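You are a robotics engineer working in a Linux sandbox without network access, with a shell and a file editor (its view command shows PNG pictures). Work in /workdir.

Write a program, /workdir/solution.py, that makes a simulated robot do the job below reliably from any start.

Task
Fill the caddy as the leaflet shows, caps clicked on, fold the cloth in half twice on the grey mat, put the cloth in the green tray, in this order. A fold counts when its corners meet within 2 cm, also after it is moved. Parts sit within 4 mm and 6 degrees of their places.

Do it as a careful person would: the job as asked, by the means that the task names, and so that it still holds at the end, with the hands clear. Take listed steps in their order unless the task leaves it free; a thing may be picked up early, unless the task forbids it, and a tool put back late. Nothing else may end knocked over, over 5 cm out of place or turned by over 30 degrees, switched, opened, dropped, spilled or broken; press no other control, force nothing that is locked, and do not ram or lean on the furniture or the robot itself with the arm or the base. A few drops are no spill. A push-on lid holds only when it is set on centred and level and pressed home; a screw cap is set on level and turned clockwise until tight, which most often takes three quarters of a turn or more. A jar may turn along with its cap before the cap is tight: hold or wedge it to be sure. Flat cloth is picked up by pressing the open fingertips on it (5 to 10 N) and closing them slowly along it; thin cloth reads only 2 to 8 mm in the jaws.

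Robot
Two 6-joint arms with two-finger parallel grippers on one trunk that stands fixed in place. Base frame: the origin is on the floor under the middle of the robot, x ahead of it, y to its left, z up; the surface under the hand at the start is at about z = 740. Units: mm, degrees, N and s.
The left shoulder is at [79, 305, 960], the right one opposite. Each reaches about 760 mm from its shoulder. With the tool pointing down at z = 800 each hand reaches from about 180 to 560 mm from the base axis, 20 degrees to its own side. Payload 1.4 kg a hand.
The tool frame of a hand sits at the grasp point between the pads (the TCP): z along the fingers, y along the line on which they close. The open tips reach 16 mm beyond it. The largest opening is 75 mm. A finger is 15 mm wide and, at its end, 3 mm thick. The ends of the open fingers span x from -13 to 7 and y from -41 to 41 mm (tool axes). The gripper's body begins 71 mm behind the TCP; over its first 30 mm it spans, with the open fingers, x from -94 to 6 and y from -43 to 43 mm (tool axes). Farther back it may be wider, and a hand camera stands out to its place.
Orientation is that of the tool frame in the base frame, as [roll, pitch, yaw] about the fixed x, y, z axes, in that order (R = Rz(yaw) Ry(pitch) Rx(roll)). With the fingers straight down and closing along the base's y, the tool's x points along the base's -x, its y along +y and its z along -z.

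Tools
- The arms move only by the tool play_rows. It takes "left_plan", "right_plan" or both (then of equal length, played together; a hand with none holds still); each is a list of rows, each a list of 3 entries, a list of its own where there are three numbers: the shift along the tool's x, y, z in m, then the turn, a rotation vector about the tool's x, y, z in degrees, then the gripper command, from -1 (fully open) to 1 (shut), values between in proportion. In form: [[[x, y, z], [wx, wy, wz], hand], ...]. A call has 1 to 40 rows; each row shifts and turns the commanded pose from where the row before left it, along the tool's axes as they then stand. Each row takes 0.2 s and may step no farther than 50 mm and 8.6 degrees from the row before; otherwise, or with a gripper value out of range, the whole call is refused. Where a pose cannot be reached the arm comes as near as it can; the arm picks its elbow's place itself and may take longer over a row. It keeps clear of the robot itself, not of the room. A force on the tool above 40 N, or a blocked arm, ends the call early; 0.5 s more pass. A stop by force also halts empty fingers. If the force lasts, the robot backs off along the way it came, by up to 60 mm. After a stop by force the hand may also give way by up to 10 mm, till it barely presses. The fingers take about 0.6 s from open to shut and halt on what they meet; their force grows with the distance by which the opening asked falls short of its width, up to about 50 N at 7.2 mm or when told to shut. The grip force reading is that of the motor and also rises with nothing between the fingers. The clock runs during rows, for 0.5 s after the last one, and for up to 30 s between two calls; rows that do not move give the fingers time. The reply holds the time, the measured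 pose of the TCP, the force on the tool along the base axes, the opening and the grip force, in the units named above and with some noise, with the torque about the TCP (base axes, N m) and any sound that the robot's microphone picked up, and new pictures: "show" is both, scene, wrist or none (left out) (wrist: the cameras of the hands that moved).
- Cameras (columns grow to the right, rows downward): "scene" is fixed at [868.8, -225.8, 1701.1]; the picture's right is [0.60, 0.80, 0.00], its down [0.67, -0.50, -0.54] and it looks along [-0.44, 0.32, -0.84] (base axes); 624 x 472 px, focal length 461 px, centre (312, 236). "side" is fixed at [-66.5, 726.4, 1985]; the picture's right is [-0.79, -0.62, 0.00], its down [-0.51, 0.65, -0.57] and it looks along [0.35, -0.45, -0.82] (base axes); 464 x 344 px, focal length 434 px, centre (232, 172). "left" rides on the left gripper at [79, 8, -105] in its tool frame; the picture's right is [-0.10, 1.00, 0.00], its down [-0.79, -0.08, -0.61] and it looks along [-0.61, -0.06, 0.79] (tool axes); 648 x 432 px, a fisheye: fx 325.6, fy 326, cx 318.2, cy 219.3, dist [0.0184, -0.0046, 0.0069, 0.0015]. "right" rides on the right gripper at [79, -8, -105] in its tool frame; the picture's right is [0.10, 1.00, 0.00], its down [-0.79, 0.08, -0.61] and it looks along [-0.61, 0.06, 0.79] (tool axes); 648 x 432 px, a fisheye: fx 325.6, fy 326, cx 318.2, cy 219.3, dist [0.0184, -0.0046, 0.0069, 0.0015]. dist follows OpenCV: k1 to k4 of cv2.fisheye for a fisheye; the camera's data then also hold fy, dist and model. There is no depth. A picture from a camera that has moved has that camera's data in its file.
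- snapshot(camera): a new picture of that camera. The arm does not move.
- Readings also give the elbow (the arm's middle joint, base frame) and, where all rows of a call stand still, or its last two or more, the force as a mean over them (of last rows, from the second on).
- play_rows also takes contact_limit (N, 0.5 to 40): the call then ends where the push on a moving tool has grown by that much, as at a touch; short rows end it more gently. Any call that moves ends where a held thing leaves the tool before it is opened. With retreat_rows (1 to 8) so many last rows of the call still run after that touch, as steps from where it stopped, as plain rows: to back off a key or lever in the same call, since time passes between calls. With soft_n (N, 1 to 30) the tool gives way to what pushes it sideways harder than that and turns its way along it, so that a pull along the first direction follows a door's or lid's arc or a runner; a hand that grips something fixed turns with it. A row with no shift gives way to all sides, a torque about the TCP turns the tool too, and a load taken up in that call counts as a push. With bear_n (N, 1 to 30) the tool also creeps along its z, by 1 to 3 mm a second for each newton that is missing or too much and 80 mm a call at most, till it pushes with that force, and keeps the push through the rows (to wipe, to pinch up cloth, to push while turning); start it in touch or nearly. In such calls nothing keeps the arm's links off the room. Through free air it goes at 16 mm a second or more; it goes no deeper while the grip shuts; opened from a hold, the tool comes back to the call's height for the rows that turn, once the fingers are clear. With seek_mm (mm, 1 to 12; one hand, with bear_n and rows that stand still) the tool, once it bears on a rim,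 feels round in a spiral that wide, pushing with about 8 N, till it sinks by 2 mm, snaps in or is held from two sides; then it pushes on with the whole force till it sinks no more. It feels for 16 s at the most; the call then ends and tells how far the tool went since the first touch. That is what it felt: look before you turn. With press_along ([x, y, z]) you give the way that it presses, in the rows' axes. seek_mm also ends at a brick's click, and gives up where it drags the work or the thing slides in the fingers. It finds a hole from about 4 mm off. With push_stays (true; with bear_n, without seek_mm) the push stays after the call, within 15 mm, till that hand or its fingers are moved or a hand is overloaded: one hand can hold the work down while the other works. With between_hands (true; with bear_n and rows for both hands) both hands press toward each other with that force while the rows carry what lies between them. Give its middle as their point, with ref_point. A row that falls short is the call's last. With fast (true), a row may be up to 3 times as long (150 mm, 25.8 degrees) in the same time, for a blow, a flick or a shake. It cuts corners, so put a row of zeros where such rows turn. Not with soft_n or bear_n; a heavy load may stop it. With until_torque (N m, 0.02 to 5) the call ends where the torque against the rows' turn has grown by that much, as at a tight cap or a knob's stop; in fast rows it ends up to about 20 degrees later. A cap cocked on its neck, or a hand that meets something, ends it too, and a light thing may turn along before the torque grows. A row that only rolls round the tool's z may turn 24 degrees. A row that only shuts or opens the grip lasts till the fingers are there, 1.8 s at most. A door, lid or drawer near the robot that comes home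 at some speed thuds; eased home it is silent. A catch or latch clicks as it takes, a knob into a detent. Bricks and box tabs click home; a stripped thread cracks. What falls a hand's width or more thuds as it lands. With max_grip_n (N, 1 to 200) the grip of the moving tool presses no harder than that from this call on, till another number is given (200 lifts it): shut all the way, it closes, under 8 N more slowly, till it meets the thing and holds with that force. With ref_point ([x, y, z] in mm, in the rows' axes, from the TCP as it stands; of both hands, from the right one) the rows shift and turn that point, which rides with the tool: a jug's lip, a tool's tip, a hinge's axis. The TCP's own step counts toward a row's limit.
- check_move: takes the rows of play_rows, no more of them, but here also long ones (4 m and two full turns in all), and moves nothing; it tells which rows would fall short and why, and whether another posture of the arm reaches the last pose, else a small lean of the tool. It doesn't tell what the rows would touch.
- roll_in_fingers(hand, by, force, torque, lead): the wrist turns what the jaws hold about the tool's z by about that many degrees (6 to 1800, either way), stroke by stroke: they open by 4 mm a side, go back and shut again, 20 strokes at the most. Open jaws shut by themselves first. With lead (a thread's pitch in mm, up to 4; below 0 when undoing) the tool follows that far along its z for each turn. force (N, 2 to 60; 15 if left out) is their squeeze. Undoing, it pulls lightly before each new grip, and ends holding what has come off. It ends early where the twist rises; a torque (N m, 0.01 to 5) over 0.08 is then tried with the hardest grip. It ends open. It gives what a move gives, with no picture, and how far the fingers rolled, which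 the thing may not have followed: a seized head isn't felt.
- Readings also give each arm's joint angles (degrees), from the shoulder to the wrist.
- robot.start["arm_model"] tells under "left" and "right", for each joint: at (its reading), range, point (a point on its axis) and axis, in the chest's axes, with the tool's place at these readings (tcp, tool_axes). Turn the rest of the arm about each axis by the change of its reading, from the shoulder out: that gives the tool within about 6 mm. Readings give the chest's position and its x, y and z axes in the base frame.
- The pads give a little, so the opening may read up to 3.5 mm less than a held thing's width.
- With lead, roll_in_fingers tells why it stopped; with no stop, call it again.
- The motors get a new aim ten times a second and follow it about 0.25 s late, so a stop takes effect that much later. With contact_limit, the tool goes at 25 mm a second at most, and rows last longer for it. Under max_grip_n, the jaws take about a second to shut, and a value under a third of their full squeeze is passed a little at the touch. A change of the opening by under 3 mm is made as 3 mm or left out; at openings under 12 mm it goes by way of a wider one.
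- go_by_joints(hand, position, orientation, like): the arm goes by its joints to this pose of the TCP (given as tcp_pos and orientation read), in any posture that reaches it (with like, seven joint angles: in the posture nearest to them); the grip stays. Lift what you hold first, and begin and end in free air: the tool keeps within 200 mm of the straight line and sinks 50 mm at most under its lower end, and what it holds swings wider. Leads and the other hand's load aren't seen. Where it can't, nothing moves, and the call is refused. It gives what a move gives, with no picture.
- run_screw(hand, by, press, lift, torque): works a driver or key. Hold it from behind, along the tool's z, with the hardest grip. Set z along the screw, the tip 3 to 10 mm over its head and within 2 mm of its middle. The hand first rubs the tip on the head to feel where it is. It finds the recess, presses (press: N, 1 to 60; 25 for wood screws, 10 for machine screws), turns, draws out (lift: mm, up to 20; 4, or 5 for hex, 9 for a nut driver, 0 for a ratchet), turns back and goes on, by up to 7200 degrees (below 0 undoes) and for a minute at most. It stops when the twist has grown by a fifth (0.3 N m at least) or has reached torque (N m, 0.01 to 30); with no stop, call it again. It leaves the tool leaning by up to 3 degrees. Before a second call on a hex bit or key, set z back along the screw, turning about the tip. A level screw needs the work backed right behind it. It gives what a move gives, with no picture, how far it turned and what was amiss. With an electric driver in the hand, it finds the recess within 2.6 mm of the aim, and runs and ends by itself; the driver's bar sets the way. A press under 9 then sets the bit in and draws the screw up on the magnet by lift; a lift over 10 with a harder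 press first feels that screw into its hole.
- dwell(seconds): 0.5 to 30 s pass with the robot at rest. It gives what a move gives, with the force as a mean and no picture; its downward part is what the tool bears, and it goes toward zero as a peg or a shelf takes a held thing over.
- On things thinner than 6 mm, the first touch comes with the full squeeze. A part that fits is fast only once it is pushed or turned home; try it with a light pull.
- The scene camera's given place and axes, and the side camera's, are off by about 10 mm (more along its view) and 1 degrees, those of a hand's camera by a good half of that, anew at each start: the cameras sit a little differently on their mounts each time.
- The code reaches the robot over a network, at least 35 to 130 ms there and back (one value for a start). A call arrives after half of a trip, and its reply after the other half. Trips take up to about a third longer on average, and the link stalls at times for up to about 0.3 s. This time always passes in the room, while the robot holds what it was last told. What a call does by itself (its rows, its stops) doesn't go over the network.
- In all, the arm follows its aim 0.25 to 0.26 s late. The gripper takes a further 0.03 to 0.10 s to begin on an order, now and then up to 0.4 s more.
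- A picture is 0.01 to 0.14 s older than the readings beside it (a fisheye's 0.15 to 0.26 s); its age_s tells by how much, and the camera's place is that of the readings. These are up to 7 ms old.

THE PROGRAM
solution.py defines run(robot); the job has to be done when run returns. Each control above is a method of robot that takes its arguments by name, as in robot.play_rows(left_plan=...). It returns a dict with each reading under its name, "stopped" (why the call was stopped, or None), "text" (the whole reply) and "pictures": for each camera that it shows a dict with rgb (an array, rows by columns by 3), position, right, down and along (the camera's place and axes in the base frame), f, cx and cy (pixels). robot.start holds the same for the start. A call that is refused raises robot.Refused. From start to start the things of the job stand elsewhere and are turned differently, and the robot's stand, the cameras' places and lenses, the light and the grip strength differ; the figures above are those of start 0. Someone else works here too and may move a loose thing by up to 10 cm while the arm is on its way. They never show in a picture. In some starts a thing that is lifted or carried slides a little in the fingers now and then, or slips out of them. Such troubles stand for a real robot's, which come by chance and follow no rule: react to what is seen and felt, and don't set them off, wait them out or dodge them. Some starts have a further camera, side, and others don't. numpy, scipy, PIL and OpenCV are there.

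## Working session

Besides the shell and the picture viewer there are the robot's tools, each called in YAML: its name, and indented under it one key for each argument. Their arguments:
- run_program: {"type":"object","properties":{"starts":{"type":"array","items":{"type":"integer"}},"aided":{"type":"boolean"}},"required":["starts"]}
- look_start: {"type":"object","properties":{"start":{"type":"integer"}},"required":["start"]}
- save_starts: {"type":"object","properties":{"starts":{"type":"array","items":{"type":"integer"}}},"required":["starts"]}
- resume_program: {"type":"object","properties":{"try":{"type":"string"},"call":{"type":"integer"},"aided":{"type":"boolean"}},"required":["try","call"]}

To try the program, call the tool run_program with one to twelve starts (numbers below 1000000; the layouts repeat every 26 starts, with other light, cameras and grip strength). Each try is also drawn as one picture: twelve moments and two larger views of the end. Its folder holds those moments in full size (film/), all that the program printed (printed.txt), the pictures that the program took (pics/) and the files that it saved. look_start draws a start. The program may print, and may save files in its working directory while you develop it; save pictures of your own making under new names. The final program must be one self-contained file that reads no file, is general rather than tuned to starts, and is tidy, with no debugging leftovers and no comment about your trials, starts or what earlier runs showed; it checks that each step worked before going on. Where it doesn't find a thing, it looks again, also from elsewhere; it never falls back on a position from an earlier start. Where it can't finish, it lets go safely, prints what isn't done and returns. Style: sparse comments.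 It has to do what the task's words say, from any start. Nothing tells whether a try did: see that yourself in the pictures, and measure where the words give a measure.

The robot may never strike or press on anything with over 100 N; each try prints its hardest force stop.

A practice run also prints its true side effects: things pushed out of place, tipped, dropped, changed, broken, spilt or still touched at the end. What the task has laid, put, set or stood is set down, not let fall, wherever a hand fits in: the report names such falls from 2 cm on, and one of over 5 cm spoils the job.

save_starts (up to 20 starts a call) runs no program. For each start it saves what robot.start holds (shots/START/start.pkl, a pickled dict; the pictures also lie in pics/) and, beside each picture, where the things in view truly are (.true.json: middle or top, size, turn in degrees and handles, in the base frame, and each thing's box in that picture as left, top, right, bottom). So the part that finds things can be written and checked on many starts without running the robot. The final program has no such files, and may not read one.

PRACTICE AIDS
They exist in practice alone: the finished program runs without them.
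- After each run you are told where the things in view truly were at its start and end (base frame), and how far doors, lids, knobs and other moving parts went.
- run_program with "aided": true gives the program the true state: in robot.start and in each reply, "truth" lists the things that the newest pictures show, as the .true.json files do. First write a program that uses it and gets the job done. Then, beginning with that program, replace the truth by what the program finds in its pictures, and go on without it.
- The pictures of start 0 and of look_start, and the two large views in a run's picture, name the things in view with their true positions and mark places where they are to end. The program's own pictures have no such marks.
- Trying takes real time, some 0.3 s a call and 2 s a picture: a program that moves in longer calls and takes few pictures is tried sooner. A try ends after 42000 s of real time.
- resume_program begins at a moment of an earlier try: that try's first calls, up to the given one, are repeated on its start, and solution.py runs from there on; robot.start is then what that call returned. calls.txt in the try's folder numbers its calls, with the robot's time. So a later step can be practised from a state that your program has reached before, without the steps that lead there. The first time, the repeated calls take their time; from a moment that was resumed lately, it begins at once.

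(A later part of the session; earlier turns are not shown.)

```bash
cd /workdir && cat src/j_hands.py src/k_caddy.py dev/go.py
```

```text
SIGHT = unit([-.3, 0, .95])
SQUEEZE = {MARKER: 30, CAP: 30, BOTTLE: 20, ERASER: 25, CADDY: 40}
TIPPED = 12.
END_FOR_END = Pose(CAP_LENGTH * UP, rot(1, 180))
ON_TABLE, IN_CADDY = [6, 6, 1, .4, .4, 6], [1.5, 1.5, 1.5, 1.5, 1.5, 1]
GRIPPED, SLID = [1.5, .7, .6, .5, .8, .5], [4, .7, 2, 1, 5, 1]


class Hands(Planner):
    """Finds, takes and puts down rigid things."""

    def gaze(self, spot, distance=220., skip=(), along_=None, arms=None, near=None, unlike=()):
        """A picture of a spot: from above, or at a slant along a given direction; and not like earlier views."""
        draw = lambda low, high: self.chance.uniform(low, high, 4000)
        for farthest, arm in product((1.7, 2.4), arms or self.arms):
            R = aim(draw(-130, 130), draw(-40, 65), draw(-40, 40))
            rays, far = R @ SIGHT, draw(farthest / 2, farthest)
            eyes = spot - (distance * far)[:, None] * rays
            q = arm.joints(Pose(eyes - R @ arm.mount.p, R))
            angle = 5 * (1 + rays[:, 2]) if along_ is None else 8 * np.abs(np.abs(rays @ along_) - .75)
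            cost = (norm((q - arm.q) * EFFORT) / 70 if near is None else norm((q - near) * EFFORT) / 15) + 2 * far + angle
            cost += sum(8 * np.maximum(1 - norm(rays - unit(spot - view.pose.p)) / .7, 0) for view in unlike)
            good = np.nonzero((slack(q) > 5) & (rays[:, 2] < -.45) & (q[:, 1] > -30))[0]
            good = good[np.argsort(cost[good])][:250]
            if len(good):
                self.park(self.other(arm))
                good = good[gap(self.obstacles(arm) + self.other(arm).solids(), arm.balls(q[good], OPEN, arm.load())) > 22]
                sights = spot - rays[good, None] * np.arange(25., 300, 5)[:, None]
                cost[good] += 4 * (gap(self.scenery(skip), np.dstack([sights, np.zeros(sights.shape[:2])])) < 15)
            if len(good):
                self.travel(arm, q[good[cost[good].argmin()]])
                if not arm.held:
                    arm.grip = -1.
                return self.look(arm)
        raise Stuck('no camera can be brought to look there')

    def blockers(self, thing, view):
        held = view.arm.held
        return self.scenery([thing]) + ([solid.at(view.tool * view.arm.hold) for solid in held.shape.solids] if held else [])

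    def alike(self, thing):
        return [solid for other in self.markers + self.caps if other is not thing and other.colour == thing.colour for solid in other.solids()]

    def refit(self, thing, view, reaches=(14, 8, 4, 2), least=.5, hidden_counts=False):
        """Corrects the pose of a thing from a picture; tells whether it was seen there."""
        spread = IN_CADDY if thing.base else ON_TABLE
        pose, score = fit(thing.shape, thing.pose, [view], spread, reaches, self.blockers(thing, view), about=thing.middle())
        self.note('refit', thing, pose, score)  # dev
        if score > least:
            self.shift(thing, pose)
        return score > least or hidden_counts and score < 0

    def inspect(self, thing, unlike=()):
        return self.gaze(thing.middle(), 200., [thing], thing.pose.R[:, 2] if thing.shape is CAP else None, unlike=unlike)

    def find(self, thing):
        """Looks at a thing where it was last seen; failing that, ever wider around."""
        views, last = [], thing.pose and thing.middle()
        for _ in range(3 * bool(thing.pose)):
            views.append(self.inspect(thing, views))
            if self.refit(thing, views[-1], least=.6):
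                return views[-1]
            self.locate(thing, views)
        sweeps = [(self.left, self.on_mat(0, 330), 8, 200), (self.left, self.on_mat(0, 100), 8, 200), (self.right, self.on_mat(0, -250), 8, 200)]
        for sweep in [(view.arm, last, 5, 90) for view in views[:1]] + sweeps[::-1 if thing is self.tray else 1]:
            if self.locate(thing, self.tour(*sweep)) and self.refit(thing, view := self.inspect(thing)):
                return view
        raise Lost(f'the {thing.name} was not found')

    def facing(self, cap, view):
        """Above zero where the cap's pose starts at its open end, which looks dark."""
        eye = cap.pose.inv().carry(view.pose.p[None])[0]
        end = CAP_LENGTH * (eye[2] > CAP_LENGTH / 2)
        level = lambda points: sample(view.colour, view.pixels(cap.pose.carry(np.array(points, float)))).max(1) + .005
        centre = np.percentile(level(np.concatenate([circle(0, 0, end, radius, 8) for radius in (1.5, 3.5, 5.5)])), 15)
        ring, side = np.median(level(circle(0, 0, end, 8.8))), np.median(level([[*(10 * unit(eye[:2])), z] for z in range(8, 33, 6)]))
        log('   cap end %.2f ring %.2f side %.2f' % (centre, ring, side)); self.crop(view, cap.middle(), 'end')  # dev
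        plain = np.clip(abs(unit(eye - end * UP)[2]) * 4 - 1, 0, 1)
        return plain * np.clip(np.log(centre / np.sqrt(ring * side) / .53), -.7, .7) * (1 if end else -1)

    def face_cap(self, cap, view):
        views, vote = [view], self.facing(cap, view)
        while abs(vote) < .3 and len(views) < 3:
            views.append(self.inspect(cap, views))
            vote += self.facing(cap, views[-1]) if self.refit(cap, views[-1]) else 0
        if vote < 0:
            cap.pose = cap.pose * END_FOR_END

    def relax(self, arm):
        self.play({arm: np.linspace(arm.order, arm.q, 4)[1:]})
        arm.lead[:] = 0

    def take(self, thing, stance):
        arm, planned = stance.arm, thing.pose
        self.park(self.other(arm))
        arm.grip = jaw(stance.opening)
        self.travel(arm, arm.joints(stance.tool.shifted(stance.way)))
        view = self.look(arm)
        self.crop(view, thing.middle(), 'pre')  # dev
        if not self.refit(thing, view) or norm((thing.pose * planned.inv() * stance.tool).p - stance.tool.p) > 8:
            raise Stuck(f'the {thing.name} has moved')
        tool, way = thing.pose * planned.inv() * stance.tool, unit(stance.way)
        tool = Pose(tool.p, rot(2, bearing((tool.R @ stance.tool.R.T)[:, 0])) @ stance.tool.R)
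        self.glide(arm, tool.shifted(22 * way))
        self.settle(arm, (tool * Pose(PAD)).p + 22 * way, PAD, 1.5)
        self.glide(arm, tool, 8)
        self.settle(arm, (tool * Pose(PAD)).p, PAD, 1., 2)
        if norm((arm.tool() * Pose(PAD)).p - (tool * Pose(PAD)).p) > 6:
            self.relax(arm)
            self.glide(arm, arm.tool().shifted(stance.way), 12)
            raise Stuck(f'the fingers met something beside the {thing.name}')
        self.grip([arm], 0, 1, max_grip_n=SQUEEZE[thing.shape])
        arm.held, arm.hold, arm.grasp, thing.base = thing, stance.hold, stance.hold, None
        log('   gripped', arm.opening, 'of', stance.width, 'miss', (tool.inv() * arm.tool()).p)  # dev
        if not -5 < arm.opening - stance.width < 5:
            self.let_go(arm, stance.way, stance.opening)
            raise Stuck(f'the {thing.name} was missed')
        self.glide(arm, arm.tool().shifted(35 * UP), 10)

    def check_hold(self, arm, view):
        """Measures how the thing lies in the fingers, where it may have slid or turned."""
        thing = arm.held
        if arm.opening < 9:
            raise Slipped(thing.name)

        def measure(start, spread):
            hold, score = fit(thing.shape, start, [view], spread, (8, 5, 3, 2), held=True, about=PAD, alike=self.alike(thing))
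            return hold, score, score - norm((hold * arm.grasp.inv() * Pose(PAD)).p - PAD) / 80 - norm(turn_of(hold.R @ arm.grasp.R.T)) / 100

        hold, score, _ = measure(arm.grasp, GRIPPED)
        if 0 <= score < .65:
            length = arm.grasp.R[:, 0 if thing.shape is ERASER else 2]
            tries = [Pose(PAD, rot(1, swing)) * arm.grasp.shifted(slide * length - PAD) for swing in (0, -12, 12, -25, 25) for slide in (0, -7, 7, -14, 14)]
            slid, better, _ = max((measure(start, SLID) for start in tries), key=lambda found: found[2])
            log('   slid? %.2f -> %.2f' % (score, better))  # dev
            if better > max(score + .15, .6):
                arm.grasp, hold, score = slid, slid, better
        log('   hold %.2f' % score, (hold * arm.grasp.inv() * Pose(PAD)).p - PAD, turn_of(hold.R @ arm.grasp.R.T), arm.opening)  # dev
        if score > .4:
            arm.hold = hold

    def let_go(self, arm, way, opening):
        thing = arm.held
        self.grip([arm], opening, 3)
        thing.pose, arm.held = arm.tool() * arm.hold, None
        self.glide(arm, arm.tool().shifted(way), 12)

    def align(self, arm, base, target, within):
        """Brings the held thing to a pose that is given relative to a base, watching both; fails if the base has gone."""
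        for _ in range(5):
            view = self.look(arm)
            self.crop(view, (base.pose * target).p, 'put')  # dev
            self.check_hold(arm, view)
            if view.sees((base.pose * target).carry(np.array([[0, 0, -12.]])))[0] and not self.refit(base, view, (8, 4, 2), .35, True):
                return False
            now, goal = arm.tool() * arm.hold, base.pose * target
            miss, skew = goal.p - now.p, norm(turn_of(now.R.T @ goal.R))
            log('   miss', miss, 'skew %.1f' % skew)  # dev
            if skew > 7:
                return False
            if norm(miss[:2]) < 2 * within and abs(miss[2]) < 4 and skew < 2:
                self.settle(arm, goal.p, arm.hold.p, within)
                break
            if skew > 1.5 or norm(miss) > 15:
                self.glide(arm, goal.shifted(2 * UP) * arm.hold.inv(), 10)
            self.settle(arm, goal.p, arm.hold.p, within)
        return True

    def slant(self, arm, entry):
        """The side to which a round thing can best be tipped over its hole, so that one edge of it dips in."""
        sides = rot(2, np.arange(0, 360, 30))[..., 0]
        tools = Pose(entry.p, turn(TIPPED * np.cross(UP, sides)) @ entry.R) * arm.hold.inv()
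        q = np.array([arm.joints(tools.shifted(shift)) for shift in (14 * UP - 4 * sides, 3 * sides - 10 * UP)])
        room = gap(self.surroundings(arm, []), arm.balls(np.nan_to_num(q), arm.opening), 12.).min(0)
        return sides[np.argmax(np.minimum(room, 2 * slack(q).min(0)) - 12 * tools.R[:, 2, 2] + self.chance.uniform(0, 1, len(sides)))]

    def entry(self, arm, seat, goal):
        """The pose from which the held thing is felt into its seat, and the side on which it then touches the wall."""
        shape, side, R = arm.held.shape, 0 * UP, goal.R
        if shape in (MARKER, BOTTLE):
            side = self.slant(arm, goal.shifted(seat.depth * UP))
            R = turn(TIPPED * np.cross(UP, side)) @ R
        if shape is ERASER:
            side = -seat.frame().R[:, 1]
        pose = Pose(goal.p - 3.3 * side, R)
        return pose.shifted((seat.mouth() + 4.5 - shape.bottom(pose)) * UP), side

    def leaving(self, arm, seat):
        options = self.leaves(arm, arm.held, seat, Holds(stack([arm.hold]), [arm.opening + 1], [0]))
        log('   put cost %.0f' % options.cost.min(), self.desc(options.stance(0, options.cost.argmin())))  # dev
        return options.stance(0, options.cost.argmin()) if np.isfinite(options.cost.min()) else None

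    def lower(self, arm, goal, beyond=1.):
        now = (arm.tool() * arm.hold).p
        self.glide(arm, Pose([*now[:2], goal.p[2] - beyond], goal.R) * arm.hold.inv(), 5, False)
        log('   lowered', (arm.tool() * arm.hold).p - goal.p)  # dev

    def set_down(self, arm, seat):
        """Puts the held thing on the table."""
        thing = arm.held
        self.check_hold(arm, self.look(arm))
        raised = (Seat(None, list(seat.poses().shifted(height * UP)), 0, seat.costs) for height in (0, 4, 9, 15))
        stance = next(filter(None, (self.leaving(arm, seat) for seat in raised)), None)
        if not stance:
            raise Stuck(f'the {thing.name} cannot be put down as it is held')
        goal = stance.tool * arm.hold
        self.travel(arm, arm.joints(stance.tool.shifted(28 * UP)))
        self.settle(arm, goal.p + 24 * UP, arm.hold.p, 2, 2)
        self.lower(arm, goal, 2)
        self.relax(arm)
        self.let_go(arm, stance.way, stance.opening + 1)
        thing.pose = goal.shifted((TABLE - thing.shape.bottom(goal)) * UP)

    def enter(self, arm, seat, side, goal):
        """Feels the held thing into its seat; tells whether it went in."""
        shifts = [-8 * UP, 7 * side - 3 * UP, -5 * UP] if side.any() else [-14 * UP]
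        across = np.cross(UP, side) if side.any() else arm.tool().R[:, 1]
        for k, shift in enumerate(shifts + [6 * across - UP, -12 * across - UP, 6 * across - 2 * UP]):
            self.push(arm, shift, arm.hold.p)
            now = arm.tool() * arm.hold
            log('   dip', now.p - goal.p, '%.1f' % (seat.mouth() - arm.held.shape.bottom(now)))  # dev
            if k >= len(shifts) - 1 and arm.held.shape.bottom(now) < seat.mouth() - 5.5:
                break
        else:
            return False
        if side.any():
            self.glide(arm, Pose([*(now.p - 1.5 * side)[:2], max(now.p[2] - 4, goal.p[2])], goal.R) * arm.hold.inv(), 5, False)
        self.lower(arm, goal)
        return (arm.tool() * arm.hold).p[2] < goal.p[2] + 8

    def insert(self, arm, seat):
        """Brings the held thing into a seat in the caddy and lets go of it there."""
        thing, base, sure, stance, misses = arm.held, seat.base, False, None, 0
        for _ in range(6):
            stance = self.leaving(arm, seat) or sure and stance
            if not stance or misses > 1 + (thing.shape is not CAP):
                break
            goal = stance.tool * stance.hold
            entry, side = self.entry(arm, seat, goal)
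            place, entry = base.pose.inv() * goal, base.pose.inv() * entry
            hover = lambda: arm.joints((base.pose * entry).shifted(5 * UP) * arm.hold.inv())
            if not sure:
                view = self.gaze([*goal.p[:2], seat.mouth()], 170., [base], arms=[arm], near=hover())
                self.crop(view, base.middle(), 'base')  # dev
                self.check_hold(arm, view)
                if not self.refit(base, view):
                    self.find(self.caddy)
                    continue
            if slack(hover()) < 0:
                continue
            self.travel(arm, hover())
            sure = self.align(arm, base, entry, .8)
            if sure and self.enter(arm, seat, side, base.pose * place):
                self.crop(self.look(arm), goal.p, 'seated')  # dev
                thing.fast = thing.shape is not CAP or self.press(arm)
                self.relax(arm)
                self.let_go(arm, stance.way, stance.opening + 1)
                thing.pose, thing.base = base.pose * seat.places[0], base
                return
            misses += sure
            self.relax(arm)
            self.lift(arm, seat.mouth() + 10)
        raise Stuck(f'the {thing.name} does not go in')

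    def lift(self, arm, level):
        """Lifts the held thing straight up till it clears a level."""
        height = level - arm.held.shape.bottom(arm.tool() * arm.hold)
        if height > 1:
            self.nudge(arm, height * UP, arm.hold.p, int(height / 7) + 1)

    def put(self, arm, seat):
        (self.insert if seat.base else self.set_down)(arm, seat)

    def press(self, arm):
        """Presses the held cap home, ever harder; tells whether it snapped."""
        snaps = self.snaps
        with suppress(Halted):
            self.grip([arm], 0, 1, max_grip_n=200)
            for force in range(6, 34, 3):
                self.play({arm: np.linspace(arm.order, self.bearing_on(arm, -force * UP, arm.hold.p), 4)[1:]})
                log('   press', force, (arm.tool() * arm.hold).p, arm.force, self.snaps - snaps)  # dev
                if self.snaps > snaps:
                    break
        return self.snaps > snaps

    def push(self, arm, shift, point, rows=3):
        """Adds a shift to what the strong joints are told, whatever holds the tool back."""
        change = np.r_[np.linalg.solve(arm.levers(point)[:, :3], shift), 0, 0, 0]
        lead = np.where(np.abs(change) > .025, np.sign(change), arm.lead)
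        start, arm.lead = arm.order + STICTION * (lead - arm.lead), lead
        self.play({arm: start + np.outer(np.arange(1, rows + 1) / rows, change)})
class Filler(Hands):
    """Fills the caddy: markers, then caps, then eraser and bottle."""

    def sequence(self):
        far = lambda thing: -norm((self.caddy.pose * Pose(HOLES[thing.colour])).p - SHOULDER['left'])
        return sorted(self.markers, key=far) + sorted(self.caps, key=far) + [self.eraser, self.bottle]

    @contextmanager
    def foreseen(self, things):
        """The table as it will be when these things are in their seats; their present places count as taken."""
        poses, fixtures = [thing.pose for thing in things], self.fixtures
        self.fixtures = fixtures + [solid for thing in things for solid in thing.solids()]
        for thing in things:
            thing.pose = self.seat(thing).poses()[0]
        try:
            yield
        finally:
            self.fixtures = fixtures
            for thing, pose in zip(things, poses):
                thing.pose = pose

    def taking(self, thing):
        return min([(options.cost[:, 0] + options.holds.cost).min() for options in self.takes(thing)] + [HOPELESS])

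    def seating(self, thing):
        with self.foreseen(self.markers + self.caps):
            holds = HOLDS[thing.shape]
            return min((self.leaves(self.left, thing, self.seat(thing), holds).cost.min(1) + holds.cost).min(), HOPELESS)

    def better_stand(self):
        """A slightly different place for the empty caddy, where it bars a thing or a seat; otherwise None."""
        tests = [(self.taking, thing) for thing in self.sequence() if thing.pose] + [(self.seating, self.eraser)]
        tests = [(test, thing) for test, thing in tests if test(thing) > 38]
        if not tests:
            return None
        solids, stand = self.fixtures[1:] + self.scenery([self.caddy]), self.caddy.pose
        shifts = [0 * UP] + [30 * heading(way) for way in range(0, 360, 60)]
        tried = [(stand.shifted(shift) * flat(0, 0, 0, yaw), norm(shift) / 8 + abs(yaw) / 5) for shift in shifts for yaw in (0, -20, 20)]
        costs = []
        for self.caddy.pose, effort in tried:
            balls = carry_balls(self.caddy.pose, CADDY.balls)
            free = gap(solids, balls) > 6 and (carry_balls(self.mat.inv(), balls)[:, 1] - balls[:, 3]).min() > MAT_HALF - 15
            costs.append(effort - 10 * (effort == 0) + sum(test(thing) for test, thing in tests) if free or effort == 0 else np.inf)
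        self.caddy.pose = stand
        log('stand', [thing.name for _, thing in tests], np.array(costs))  # dev
        return Seat(None, [tried[np.argmin(costs)][0]], 0) if np.argmin(costs) else None

    def clearing_ahead(self, thing):
        """A place for a thing that the markers, once they stand, would bar; otherwise None."""
        now, sequence = self.taking(thing), self.sequence()
        with self.foreseen(sequence[:sequence.index(thing)]):
            return self.clearings(thing, self.seat(thing)) if self.taking(thing) > max(now + 4, 18) else None

    def spot(self, thing):
        view = self.find(thing)
        if thing.shape is CAP:
            self.face_cap(thing, view)

    def rescue(self):
        """After a step that failed: lifts the hands clear, and puts down what they still hold."""
        for arm in self.arms:
            for attempt in range(3):
                with suppress(Stuck):
                    thing = arm.held
                    if thing:
                        self.grip([arm], 0, 2)
                    if thing and arm.opening < 9:
                        thing.pose, arm.held = arm.tool() * arm.hold, None
                        thing.pose.p[2] = TABLE + 10
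                    if arm.tool().p[2] < TABLE + 190:
                        self.glide(arm, arm.tool().shifted(40 * UP), 10)
                    if arm.held:
                        self.put(arm, self.clearings(thing, self.seat(thing) if thing.shape in RESTS else None))
                    break

    def bring(self, thing, where):
        """Moves a thing that is in the way to the place that a function names, if it names one."""
        for attempt in range(3):
            try:
                if not (thing.pose and where()):
                    return
                log('BRING', thing.name, self.robot.n)  # dev
                self.spot(thing)
                seat = where()
                stance = seat and self.choose(thing, self.takes(thing), seat)[1]
                if stance:
                    self.take(thing, stance)
                    self.put(stance.arm, seat)
                    self.find(thing)
                return
            except Stuck as trouble:
                log('   STUCK', trouble, self.robot.n)  # dev
                self.rescue()

    def sits(self, thing, view):
        """Tells whether a picture shows a thing in its seat."""
        seat = self.seat(thing).poses()[0]
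        seat = seat * flat(0, 0, 0, 180 * (thing.pose.R[:, 0] @ seat.R[:, 0] < 0))
        pose, score = fit(thing.shape, seat, [view], [3, 3, 3, 3, 3, 3], (10, 6, 3, 2), self.blockers(thing, view), about=thing.middle())
        miss, tilt = (pose * Pose(thing.shape.middle)).p - (seat * Pose(thing.shape.middle)).p, np.degrees(norm(pose.R[:2, 2]))
        self.note('seated? %s tilt %.1f' % (miss, tilt), thing, pose, score)  # dev
        return score > .45 and norm(miss) < 4.5 and tilt < 4.5 and (thing.fast or miss[2] < 0)

    def seated(self, thing):
        views = []
        for _ in range(3):
            views.append(self.gaze(thing.middle(), 190., [thing], UP, unlike=views))
            self.crop(views[-1], thing.middle(), 'check')  # dev
            if not self.refit(self.caddy, views[-1], least=.4, hidden_counts=True):
                self.find(self.caddy)
            elif self.sits(thing, views[-1]):
                return True
        return False

    def place(self, thing):
        for attempt in range(9):
            log(thing.name, attempt, self.robot.n)  # dev
            try:
                if thing.base and self.seated(thing):
                    return
                if any(arm.held for arm in self.arms):
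                    raise Stuck('a hand is not free')
                self.spot(thing)
                goal = self.seat(thing)
                stance, seat = self.plan(thing, goal)
                log('   take', self.desc(stance), 'cost %.0f' % self.plan_cost, seat is goal)  # dev
                self.take(thing, stance)
                self.put(stance.arm, seat)
            except Stuck as trouble:
                log('   STUCK', trouble, self.robot.n)  # dev
                thing.failures += 1 + 2 * isinstance(trouble, Lost)
                self.rescue()
                if thing.failures > 5:
                    break
        raise Stuck(f'the {thing.name} is not in its place')

    def fill(self):
        self.find(self.caddy)
        self.bring(self.caddy, self.better_stand)
        for thing in self.caps + [self.eraser, self.bottle]:
            self.bring(thing, lambda: self.clearing_ahead(thing))
        for thing in self.sequence():
            self.place(thing)
            self.mark(thing.name)  # dev
        view = self.gaze(self.caddy.middle() + 40 * UP, 230., [self.caddy], UP)
        self.crop(view, self.caddy.middle(), 'all')  # dev
        self.refit(self.caddy, view, least=.4)
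        for thing in self.caps + [self.eraser, self.bottle]:
            if not self.sits(thing, view):
                self.place(thing)
def run(robot):
    robot = Rec(robot); t0 = time.time()
    try:
        if robot.start['clock'] > 1: b = restore(Filler, robot); b.__dict__.setdefault('snaps', 0)
        else: b = Filler(robot); b.calibrate(); checkpoint(b, 'cal')
        if not b.things: b.furnish()
        b.fill(); b.park(b.left); b.park(b.right); checkpoint(b, 'filled')
    except Exception: print(traceback.format_exc()[-500:]); log(traceback.format_exc())
    print('calls', robot.n, 'real %.0f' % (time.time() - t0))
```

```bash
cd /workdir && ./cs.sh 097 | tail -12; ./cs.sh 091 | tail -12; python3 - <<'EOF'
import json,glob
f=sorted(glob.glob('shots/0/pics/*.true.json'))[0]
d=json.load(open(f))
d=d if isinstance(d,list) else d.get('things',d)
for t in (d if isinstance(d,list) else d.values()):
    if 'cloth' in json.dumps(t) or 'tray' in json.dumps(t): print(json.dumps(t)[:900])
EOF
```

```text
== runs/097_start4
VARIANT {'skew': 90, 'deepest': 10, 'forth': 0, 'advance': 0, 'corner': 90}
 drape 1 closing -132 tilts [67. 60. 46. 31. 20. 11.] pinch right tilt 1 z 1.9 2.3 -> 1.7 inner slid -18.5 opening 5.1
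scooped 90 5, -3, -3| 9, -14, -3| 5, -2, 16| SPREAD 23 xy 17 top 31 74.9 5.1 
lifted 92 5, -3, -2| 9, -14, -3| 5, -2, 16| SPREAD 23 xy 17 top 62 74.9 5.1 
laid 95 -7, 5, 0| -11, 12, -7| -6, 5, 17| SPREAD 25 xy 16 top 52 74.9 4.6 
opened 98 -18, -4, 1| -12, 11, -2| -17, 1, 13| SPREAD 21 xy 18 top 44 74.9 23.6 
STOW 100 -18, -4, 1| -12, 11, -2| -17, 1, 13| SPREAD 21 xy 18 top 44 74.9 23.6 
end 1.0,-0.1 pinch left tilt 10 z -0.5 4.9 -> 2.1 inner slid 4.1 opening 2.3
scooped 66 0, -1, -2| -4, 16, 14| 271 288 top 16 2.3 35.7 
laid 71 -11, 8, 17| 5, 3, 14| -13, 7, 19| SPREAD 24 xy 18 top 35 2.1 35.7 
opened 74 5, 4, 3| 8, 0, 12| -1, 1, 10| SPREAD 14 xy 9 top 28 35.9 35.7 
FOLD_AGAIN 76 5, 4, 3| 8, 0, 12| -1, 1, 10| SPREAD 14 xy 9 top 28 35.9 35.7 
 drape -1 out 138 tilts [68. 64. 52. 35. 23. 15.]
end 10.8,-8.7 pinch right tilt 16 z 0.4 9.4 -> 6.2 inner slid 6.2 opening 3.0
scooped 90 -10, 17, 8| -9, 14, 19| -15, 12, 9| SPREAD 25 xy 20 top 30 74.9 3.0 
lifted 92 -17, 19, 47| -16, 20, 58| -16, 22, 48| SPREAD 63 xy 27 top 67 74.9 2.9 
laid 96 -176, 175, -5| -181, 170, 7| -181, 169, -4| SPREAD 248 xy 248 top 62 74.9 2.7 
opened 99 -192, 177, -6| -185, 177, -3| -196, 176,-11| SPREAD 263 xy 263 top 55 74.9 30.2 
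STOW 101 -192, 177, -6| -185, 177, -3| -196, 176,-11| SPREAD 263 xy 263 top 55 74.9 30.2 
{"name": "cloth", "centre": [445.0, 37.0, 744.0], "corners": [[580.0, 196.0, 743.0], [273.0, 169.0, 741.0], [312.0, -134.0, 743.0], [617.0, -90.0, 743.0]], "top_z": 758.0, "own_corners": [[273.0, 169.0, 741.0], [312.0, -134.0, 743.0], [617.0, -90.0, 743.0], [580.0, 196.0, 743.0]], "lies_open": 0.99, "box": [30, 61, 244, 272]}
{"name": "tray", "top": [589.0, -276.0, 744.0], "size": [197.0, 197.0], "yaw": -92.0}
```

```bash
cd /workdir; ls runs/097_start4/*.jpg; ./cv.sh 3 '097*/[vs]_*'
```

```text
runs/097_start4/v_090_scooped.jpg
runs/097_start4/v_092_lifted.jpg
runs/097_start4/v_098_opened.jpg
```

View /workdir/tmp/a.png

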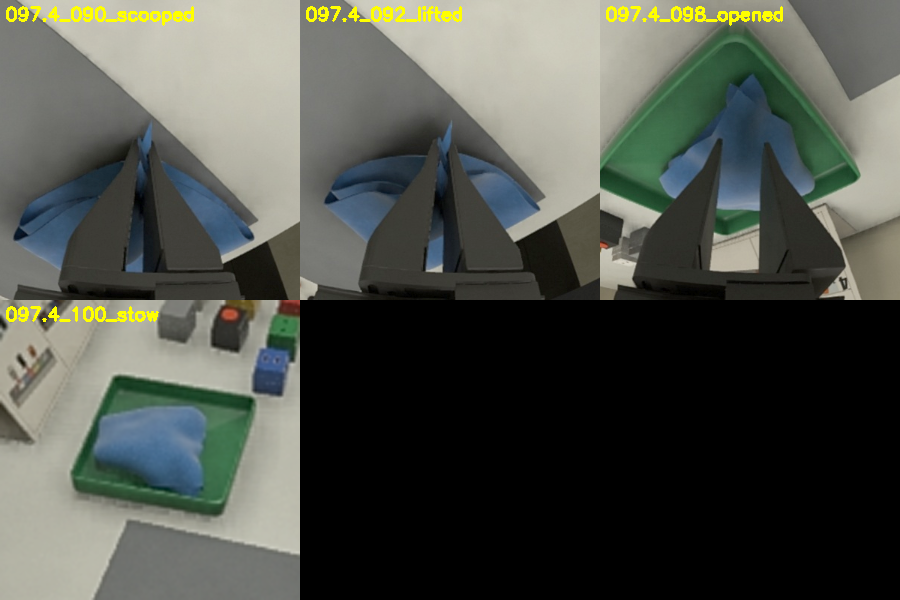

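```bash
cd /workdir && grep -la "ironed\|pressed\|creas" runs/*/out.txt | head -20; for r in $(grep -la "ironed" runs/*/out.txt | tail -3); do echo $r; grep -a "VARIANT\|laid\|opened\|ironed" $r | cut -c1-140 | sed 's/  */ /g'; done; ls dev
```

```text
runs/012_start3/out.txt
runs/013_start3/out.txt
runs/014_start3/out.txt
runs/015_start18/out.txt
runs/042_start3/out.txt
runs/057_start12/out.txt
runs/057_start20/out.txt
runs/057_start3/out.txt
runs/058_start14/out.txt
runs/058_start18/out.txt
runs/058_start3/out.txt
runs/058_start5/out.txt
runs/083_start3/out.txt
runs/083_start5/out.txt
runs/099_start4/out.txt
runs/100_start4/out.txt
runs/101_start4/out.txt
runs/102_start4/out.txt
runs/103_start4/out.txt
runs/104_start4/out.txt
runs/058_start5/out.txt
VARIANT {}
laid 146 c3 -25, 213, 5| 1, -57, 2| -297, 30, 10| 276 305 top 37 1.6 0.0 
laid 172 c3 -25, 213, 5| 5, -54, 8| -295, 30, 12| 279 305 top 35 0.0 0.0 
ironed by right 190 c3 -28, 216, 3| 2, -54, 26| -297, 16, 13| 278 297 top 34 0.0 72.0 
runs/083_start3/out.txt
VARIANT {'pin1': 3, 'pin2': 3, 'iron2': 4}
laid 54 c3 -27, 177, 1| -17, -23, 18| -17, 24, 22| 261 308 top 23 1.7 2.0 
opened 59 c3 -27, 177, 1| 0, -7, 14| 0, 10, 2| 291 308 top 20 39.2 39.2 
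opened 60 c3 -27, 177, 1| 0, -7, 14| 0, 10, 2| 291 308 top 20 39.2 39.2 
laid 77 c3 -51,-111, 6| 10, 10, 19| 26, 2, -4| 20, -20, -5| SPREAD 40 top 38 2.8 39.2 
opened 82 c3 -50,-111, 14| 25, -18, 24| 25, 2,-12| 19, -20,-13| SPREAD 41 top 39 38.1 39.2 
ironed 89 c3 -44,-118, 16| 22, -48,-14| 19, 8,-14| 14, -13,-15| SPREAD 56 top 40 47.6 39.2 
laid 107 c3 330,-220, 5| -191,-161, 16| 199, -86, -2| 219 239 top 57 47.6 1.7 
opened 110 c3 331,-219, 3| -188,-158, 5| 199, -87, -2| 212 239 top 54 47.6 35.6 
runs/083_start5/out.txt
VARIANT {'pin1': 3, 'pin2': 3, 'iron2': 4}
laid 45 c3 -24, 125, 1| -19, -22, 11| -18, 21, 7| 263 306 top 25 1.6 2.5 
opened 50 c3 -24, 125, 1| -12, -12, 29| 6, 25, 13| 270 306 top 30 36.1 35.9 
opened 51 c3 -24, 125, 1| -12, -12, 29| 6, 25, 13| 270 306 top 30 36.1 35.9 
laid 66 c3 -33, 34, 12| -30,-200, -2| 9,-192, 2| -3,-215,-11| SPREAD 215 top 49 36.1 1.8 
opened 71 c3 -33, 34, 12| -24,-205, -8| 9,-192, 2| -3,-215,-11| SPREAD 215 top 46 36.1 38.4 
ironed 78 c3 -34, 35, 11| -27,-206, -7| 10,-193, 3| -2,-216,-10| SPREAD 216 top 47 36.1 48.1 
laid 99 c3 315,-180, -1| 44, -7, 11| 2, 2, 0| 277 253 top 51 36.1 3.5 
opened 102 c3 315,-180, -1| 44, -7, 11| 6, -8, 2| 277 249 top 52 36.1 36.3 
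cd1.py
cd2.py
cdbg.py
cgo.py
cl.py
cl1.py
cl10.py
cl11.py
cl12.py
cl13.py
cl14.py
cl2.py
cl3.py
cl4.py
cl5.py
cl6.py
cl7.py
cl8.py
cl9.py
cm.py
ctl1.py
dbg.py
f2.py
go.py
ls.py
old2_l_pinch.txt
old2_m_cloth.txt
old_m_cloth.txt
probe.py
pw.py
rec.py
sc.py
sl.py
st1.py
st2.py
st3.py
st4.py
surv.py
survey1.py
```

```bash
cd /workdir && cat tr.py; python3 tr.py 091_start4 right 53 92 | cut -c1-150 | awk 'NR%3==0'; cat dev/pw.py | head -30
```

```text
import sys,off,numpy as np
np.set_printoptions(precision=0,suppress=True,linewidth=200)
side=sys.argv[2]; lo,hi=map(int,sys.argv[3:5])
for n,name,kw,r in off.load('runs/%s/log.pkl'%sys.argv[1]):
    if lo<=n<=hi and name!='snapshot':
        c=[t for t in r.get('truth') or [] if t['name']=='cloth']
        print(n,np.array(r[side+'_tcp_pos']),np.array(r[side+'_orientation']),r[side+'_grip_width'],*(np.array(c[0]['own_corners'])-[0,0,742] if c else []))
56 [ 212. -368. 1097.] [-180.   25.  155.] 35.7 [439. 169.  15.] [ 422. -116.   15.] [ 426. -132.    1.] [446. 175.   1.]
59 [ 212. -368. 1097.] [-180.   25.  155.] 35.7 [439. 169.  15.] [ 422. -116.   15.] [ 426. -132.    1.] [446. 175.   1.]
62 [ 212. -368. 1097.] [-180.   25.  155.] 35.7 [439. 169.  15.] [ 422. -116.   15.] [ 426. -132.    1.] [446. 175.   1.]
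65 [ 212. -368. 1097.] [-180.   25.  155.] 35.7 [423. 155.   8.] [ 422. -116.   15.] [ 426. -132.    1.] [423. 156.  10.]
68 [ 212. -371. 1097.] [-180.   25.  155.] 35.7 [ 396. -101.   32.] [ 422. -116.   15.] [ 426. -132.    1.] [ 394. -103.   34.]
71 [ 212. -371. 1097.] [-180.   25.  155.] 35.7 [ 415. -124.   18.] [ 431. -129.   15.] [ 426. -132.    1.] [ 413. -125.   20.]
74 [ 212. -371. 1097.] [-180.   25.  155.] 35.7 [ 431. -128.    4.] [ 434. -132.   13.] [ 426. -132.    1.] [ 425. -131.   11.]
78 [ 212. -371. 1097.] [-180.   25.  155.] 35.7 [ 431. -128.    4.] [ 434. -132.   13.] [ 426. -132.    1.] [ 425. -131.   11.]
81 [ 422. -124.  806.] [ 166.   -0. -137.] 35.7 [ 431. -128.    4.] [ 434. -132.   13.] [ 426. -132.    1.] [ 425. -131.   11.]
84 [ 433. -133.  772.] [ 166.   -1. -137.] 35.7 [ 431. -128.    4.] [ 434. -132.   13.] [ 426. -132.    1.] [ 425. -131.   11.]
87 [ 432. -131.  763.] [ 166.   -1. -137.] 35.7 [ 432. -127.    4.] [ 434. -133.   13.] [ 426. -132.    1.] [ 425. -130.    6.]
90 [ 417. -117.  766.] [ 164.   -2. -135.] 3.0 [ 415. -114.    9.] [ 416. -117.   20.] [ 425. -131.    1.] [ 410. -119.   10.]
def run(robot):
    robot = Rec(robot)
    try:
        pick_variant(); b = restore(Folder, robot); arm = b.right; corner, edges = b.stack; way = -unit(sum(edges)); F = np.array([way, np.cross(UP, way), UP])
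        def say(tag, pic=False):
            if pic: cv2.imwrite('v_%03d_%s.jpg' % (robot.n, tag), b.look(arm).rgb[..., ::-1])
            C = (b.corners()[[2, 1, 0, 3]] - corner) @ F.T
            T = arm.tool(); f = T.carry(fingertip(T.R) + np.array([[0, 1, 0], [0, -1, 0]]) * arm.opening / 2); f = (f[np.argsort(f @ way)] - corner) @ F.T
            log('%-6s' % tag, '%4.1f %4.1f %4.1f #' % tuple(f[0]), '|'.join('%3.0f %3.0f %3.0f' % tuple(c) for c in C), ' S %.0f xy %.0f' % tuple(max(norm((p - q)[:n]) for p, q in combinations(C, 2)) for n in (3, 2)), arm.opening)
        arm.facing, out, width, lean = K('facing', -1), 12, K('width', 70), K('lean', 20)
        tool = b.posture(arm, level(corner + way * (width / 2 * np.cos(np.radians(lean)) - out), MAT + width / 2 * np.sin(np.radians(lean))), way, arm.facing, [lean], width=width, also=[40 * UP])
        b.hover(arm, tool, width)
        point = fingertip(tool.R) - [0, np.sign(tool.R[:, 1] @ way) * width / 2, 0]
        b.touch(arm, tool, .6 * way - 1.5 * UP, point); say('touch'); last = np.array([-out, -4.])
        for k, p in enumerate(K('path', [(14, -4), (20, 8), (28, 20), (36, 28), (40, 15), (40, -2)])):
            d = np.array(p) - last; last = np.array(p); b.push(arm, d[0] * way + d[1] * UP, point, K('rows', 3)); say('push', k == 2)
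        widths = np.r_[np.linspace(arm.opening, 13, int(arm.opening / 6)), 0]; closed = arm.opening - np.r_[widths[1:], 0, 0]
        with suppress(Slipped):
            b.play({arm: arm.order + np.outer(-closed / 2, b.sideways(arm, np.sign(tool.R[:, 1] @ way) * tool.R[:, 1]))}, [arm.grip] + [jaw(w) for w in widths[1:]] + [1.])
        say('closed', True)
    except Exception: print(traceback.format_exc()[-300:]); log(traceback.format_exc())
```

```bash
cd /workdir && cat > dev/ph.py <<'EOF'
def run(robot):
    robot = Rec(robot)
    try:
        pick_variant(); b = restore(Folder, robot)
        def zoom(tag, p, arm, along):
            v = b.gaze(p, 120., along_=along, arms=[arm]); u = v.pixels(p[None])[0]
            cv2.imwrite('v_%03d_%s.jpg' % (robot.n, tag), cv2.warpAffine(v.rgb[..., ::-1], np.array([[2.5, 0, 216 - 2.5 * u[0]], [0, 2.5, 216 - 2.5 * u[1]]]), (432, 432), flags=cv2.INTER_CUBIC))
        for arm, k, base in ((b.right, 1, 2), (b.left, 0, 3)):
            out = unit(np.array([1., HAND[arm.side], 0])); F = np.array([out, np.cross(UP, out), UP]); c = level(b.corners()[base])
            say = lambda tag: log('%-6s' % tag, ((b.tip(arm) - c) @ F.T).round(), ((b.corners()[[k, base]] - c) @ F.T).round().ravel())
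            say('start'); zoom('a', b.corners()[k] - 15 * out, arm, np.cross(UP, out))
            tip = level(b.corners()[k])
            tool = b.posture(arm, tip - 12 * out + 8 * UP, out, -HAND[arm.side], [0], width=0, also=[40 * UP])
            b.hover(arm, tool, 0); b.glide(arm, tool); b.settle(arm, tip - 12 * out + 8 * UP, TIP, 1.2); say('behind')
            b.nudge(arm, 14 * out, TIP, 3); say('over')
            b.nudge(arm, -4 * UP, TIP, free=False)
            b.play({arm: np.linspace(arm.order, b.bearing_on(arm, -8 * UP, TIP), 4)[1:]}); say('press')
            robot.dwell(seconds=10); say('dwell')
            b.relax(arm); b.rise(arm); say('risen')
            zoom('b', b.corners()[k] - 15 * out, arm, np.cross(UP, out)); b.park(arm); say('end')
    except Exception: print(traceback.format_exc()[-300:]); log(traceback.format_exc())
EOF
./var.sh 083 "[{}]" dbg cdbg ph; cat cv.sh
```

```text
#!/bin/bash
# cv.sh cols globs... : montage of scene crops (round the cloth) and wrist pictures
python3 - "$@" <<'PY'
import glob,cv2,sys,numpy as np
from mont import mont
F=[f for g in sys.argv[2:] for f in sorted(glob.glob('runs/'+g),key=lambda f:(f.split('/')[1],f.split('/')[-1][2:]))];ims=[]
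for f in F:
    im=cv2.imread(f)
    if '/s_' in f:
        b,g,r=np.moveaxis(im.astype(float),-1,0);n,_,st,c=cv2.connectedComponentsWithStats(np.uint8((b>1.5*r)&(b>1.1*g)&(b>40)));k=1+st[1:,4].argmax() if n>1 else 0;w=int(max(st[k,2],st[k,3],90)*.7)
        x,y=int(st[k,0]+st[k,2]/2),int(st[k,1]+st[k,3]/2);im=cv2.resize(cv2.copyMakeBorder(im,w,w,w,w,0)[y:y+2*w,x:x+2*w],(300,300),interpolation=cv2.INTER_CUBIC)
    else: im=cv2.resize(im[0:400,124:524],(300,300))
    ims.append(np.uint8(255*(im/255.)**.8))
mont(ims,int(sys.argv[1]),'tmp/a.png',1,[f[5:8]+'.'+f.split('/')[1].split('start')[1]+f.split('/')[-1][1:-4] for f in F])
PY
```

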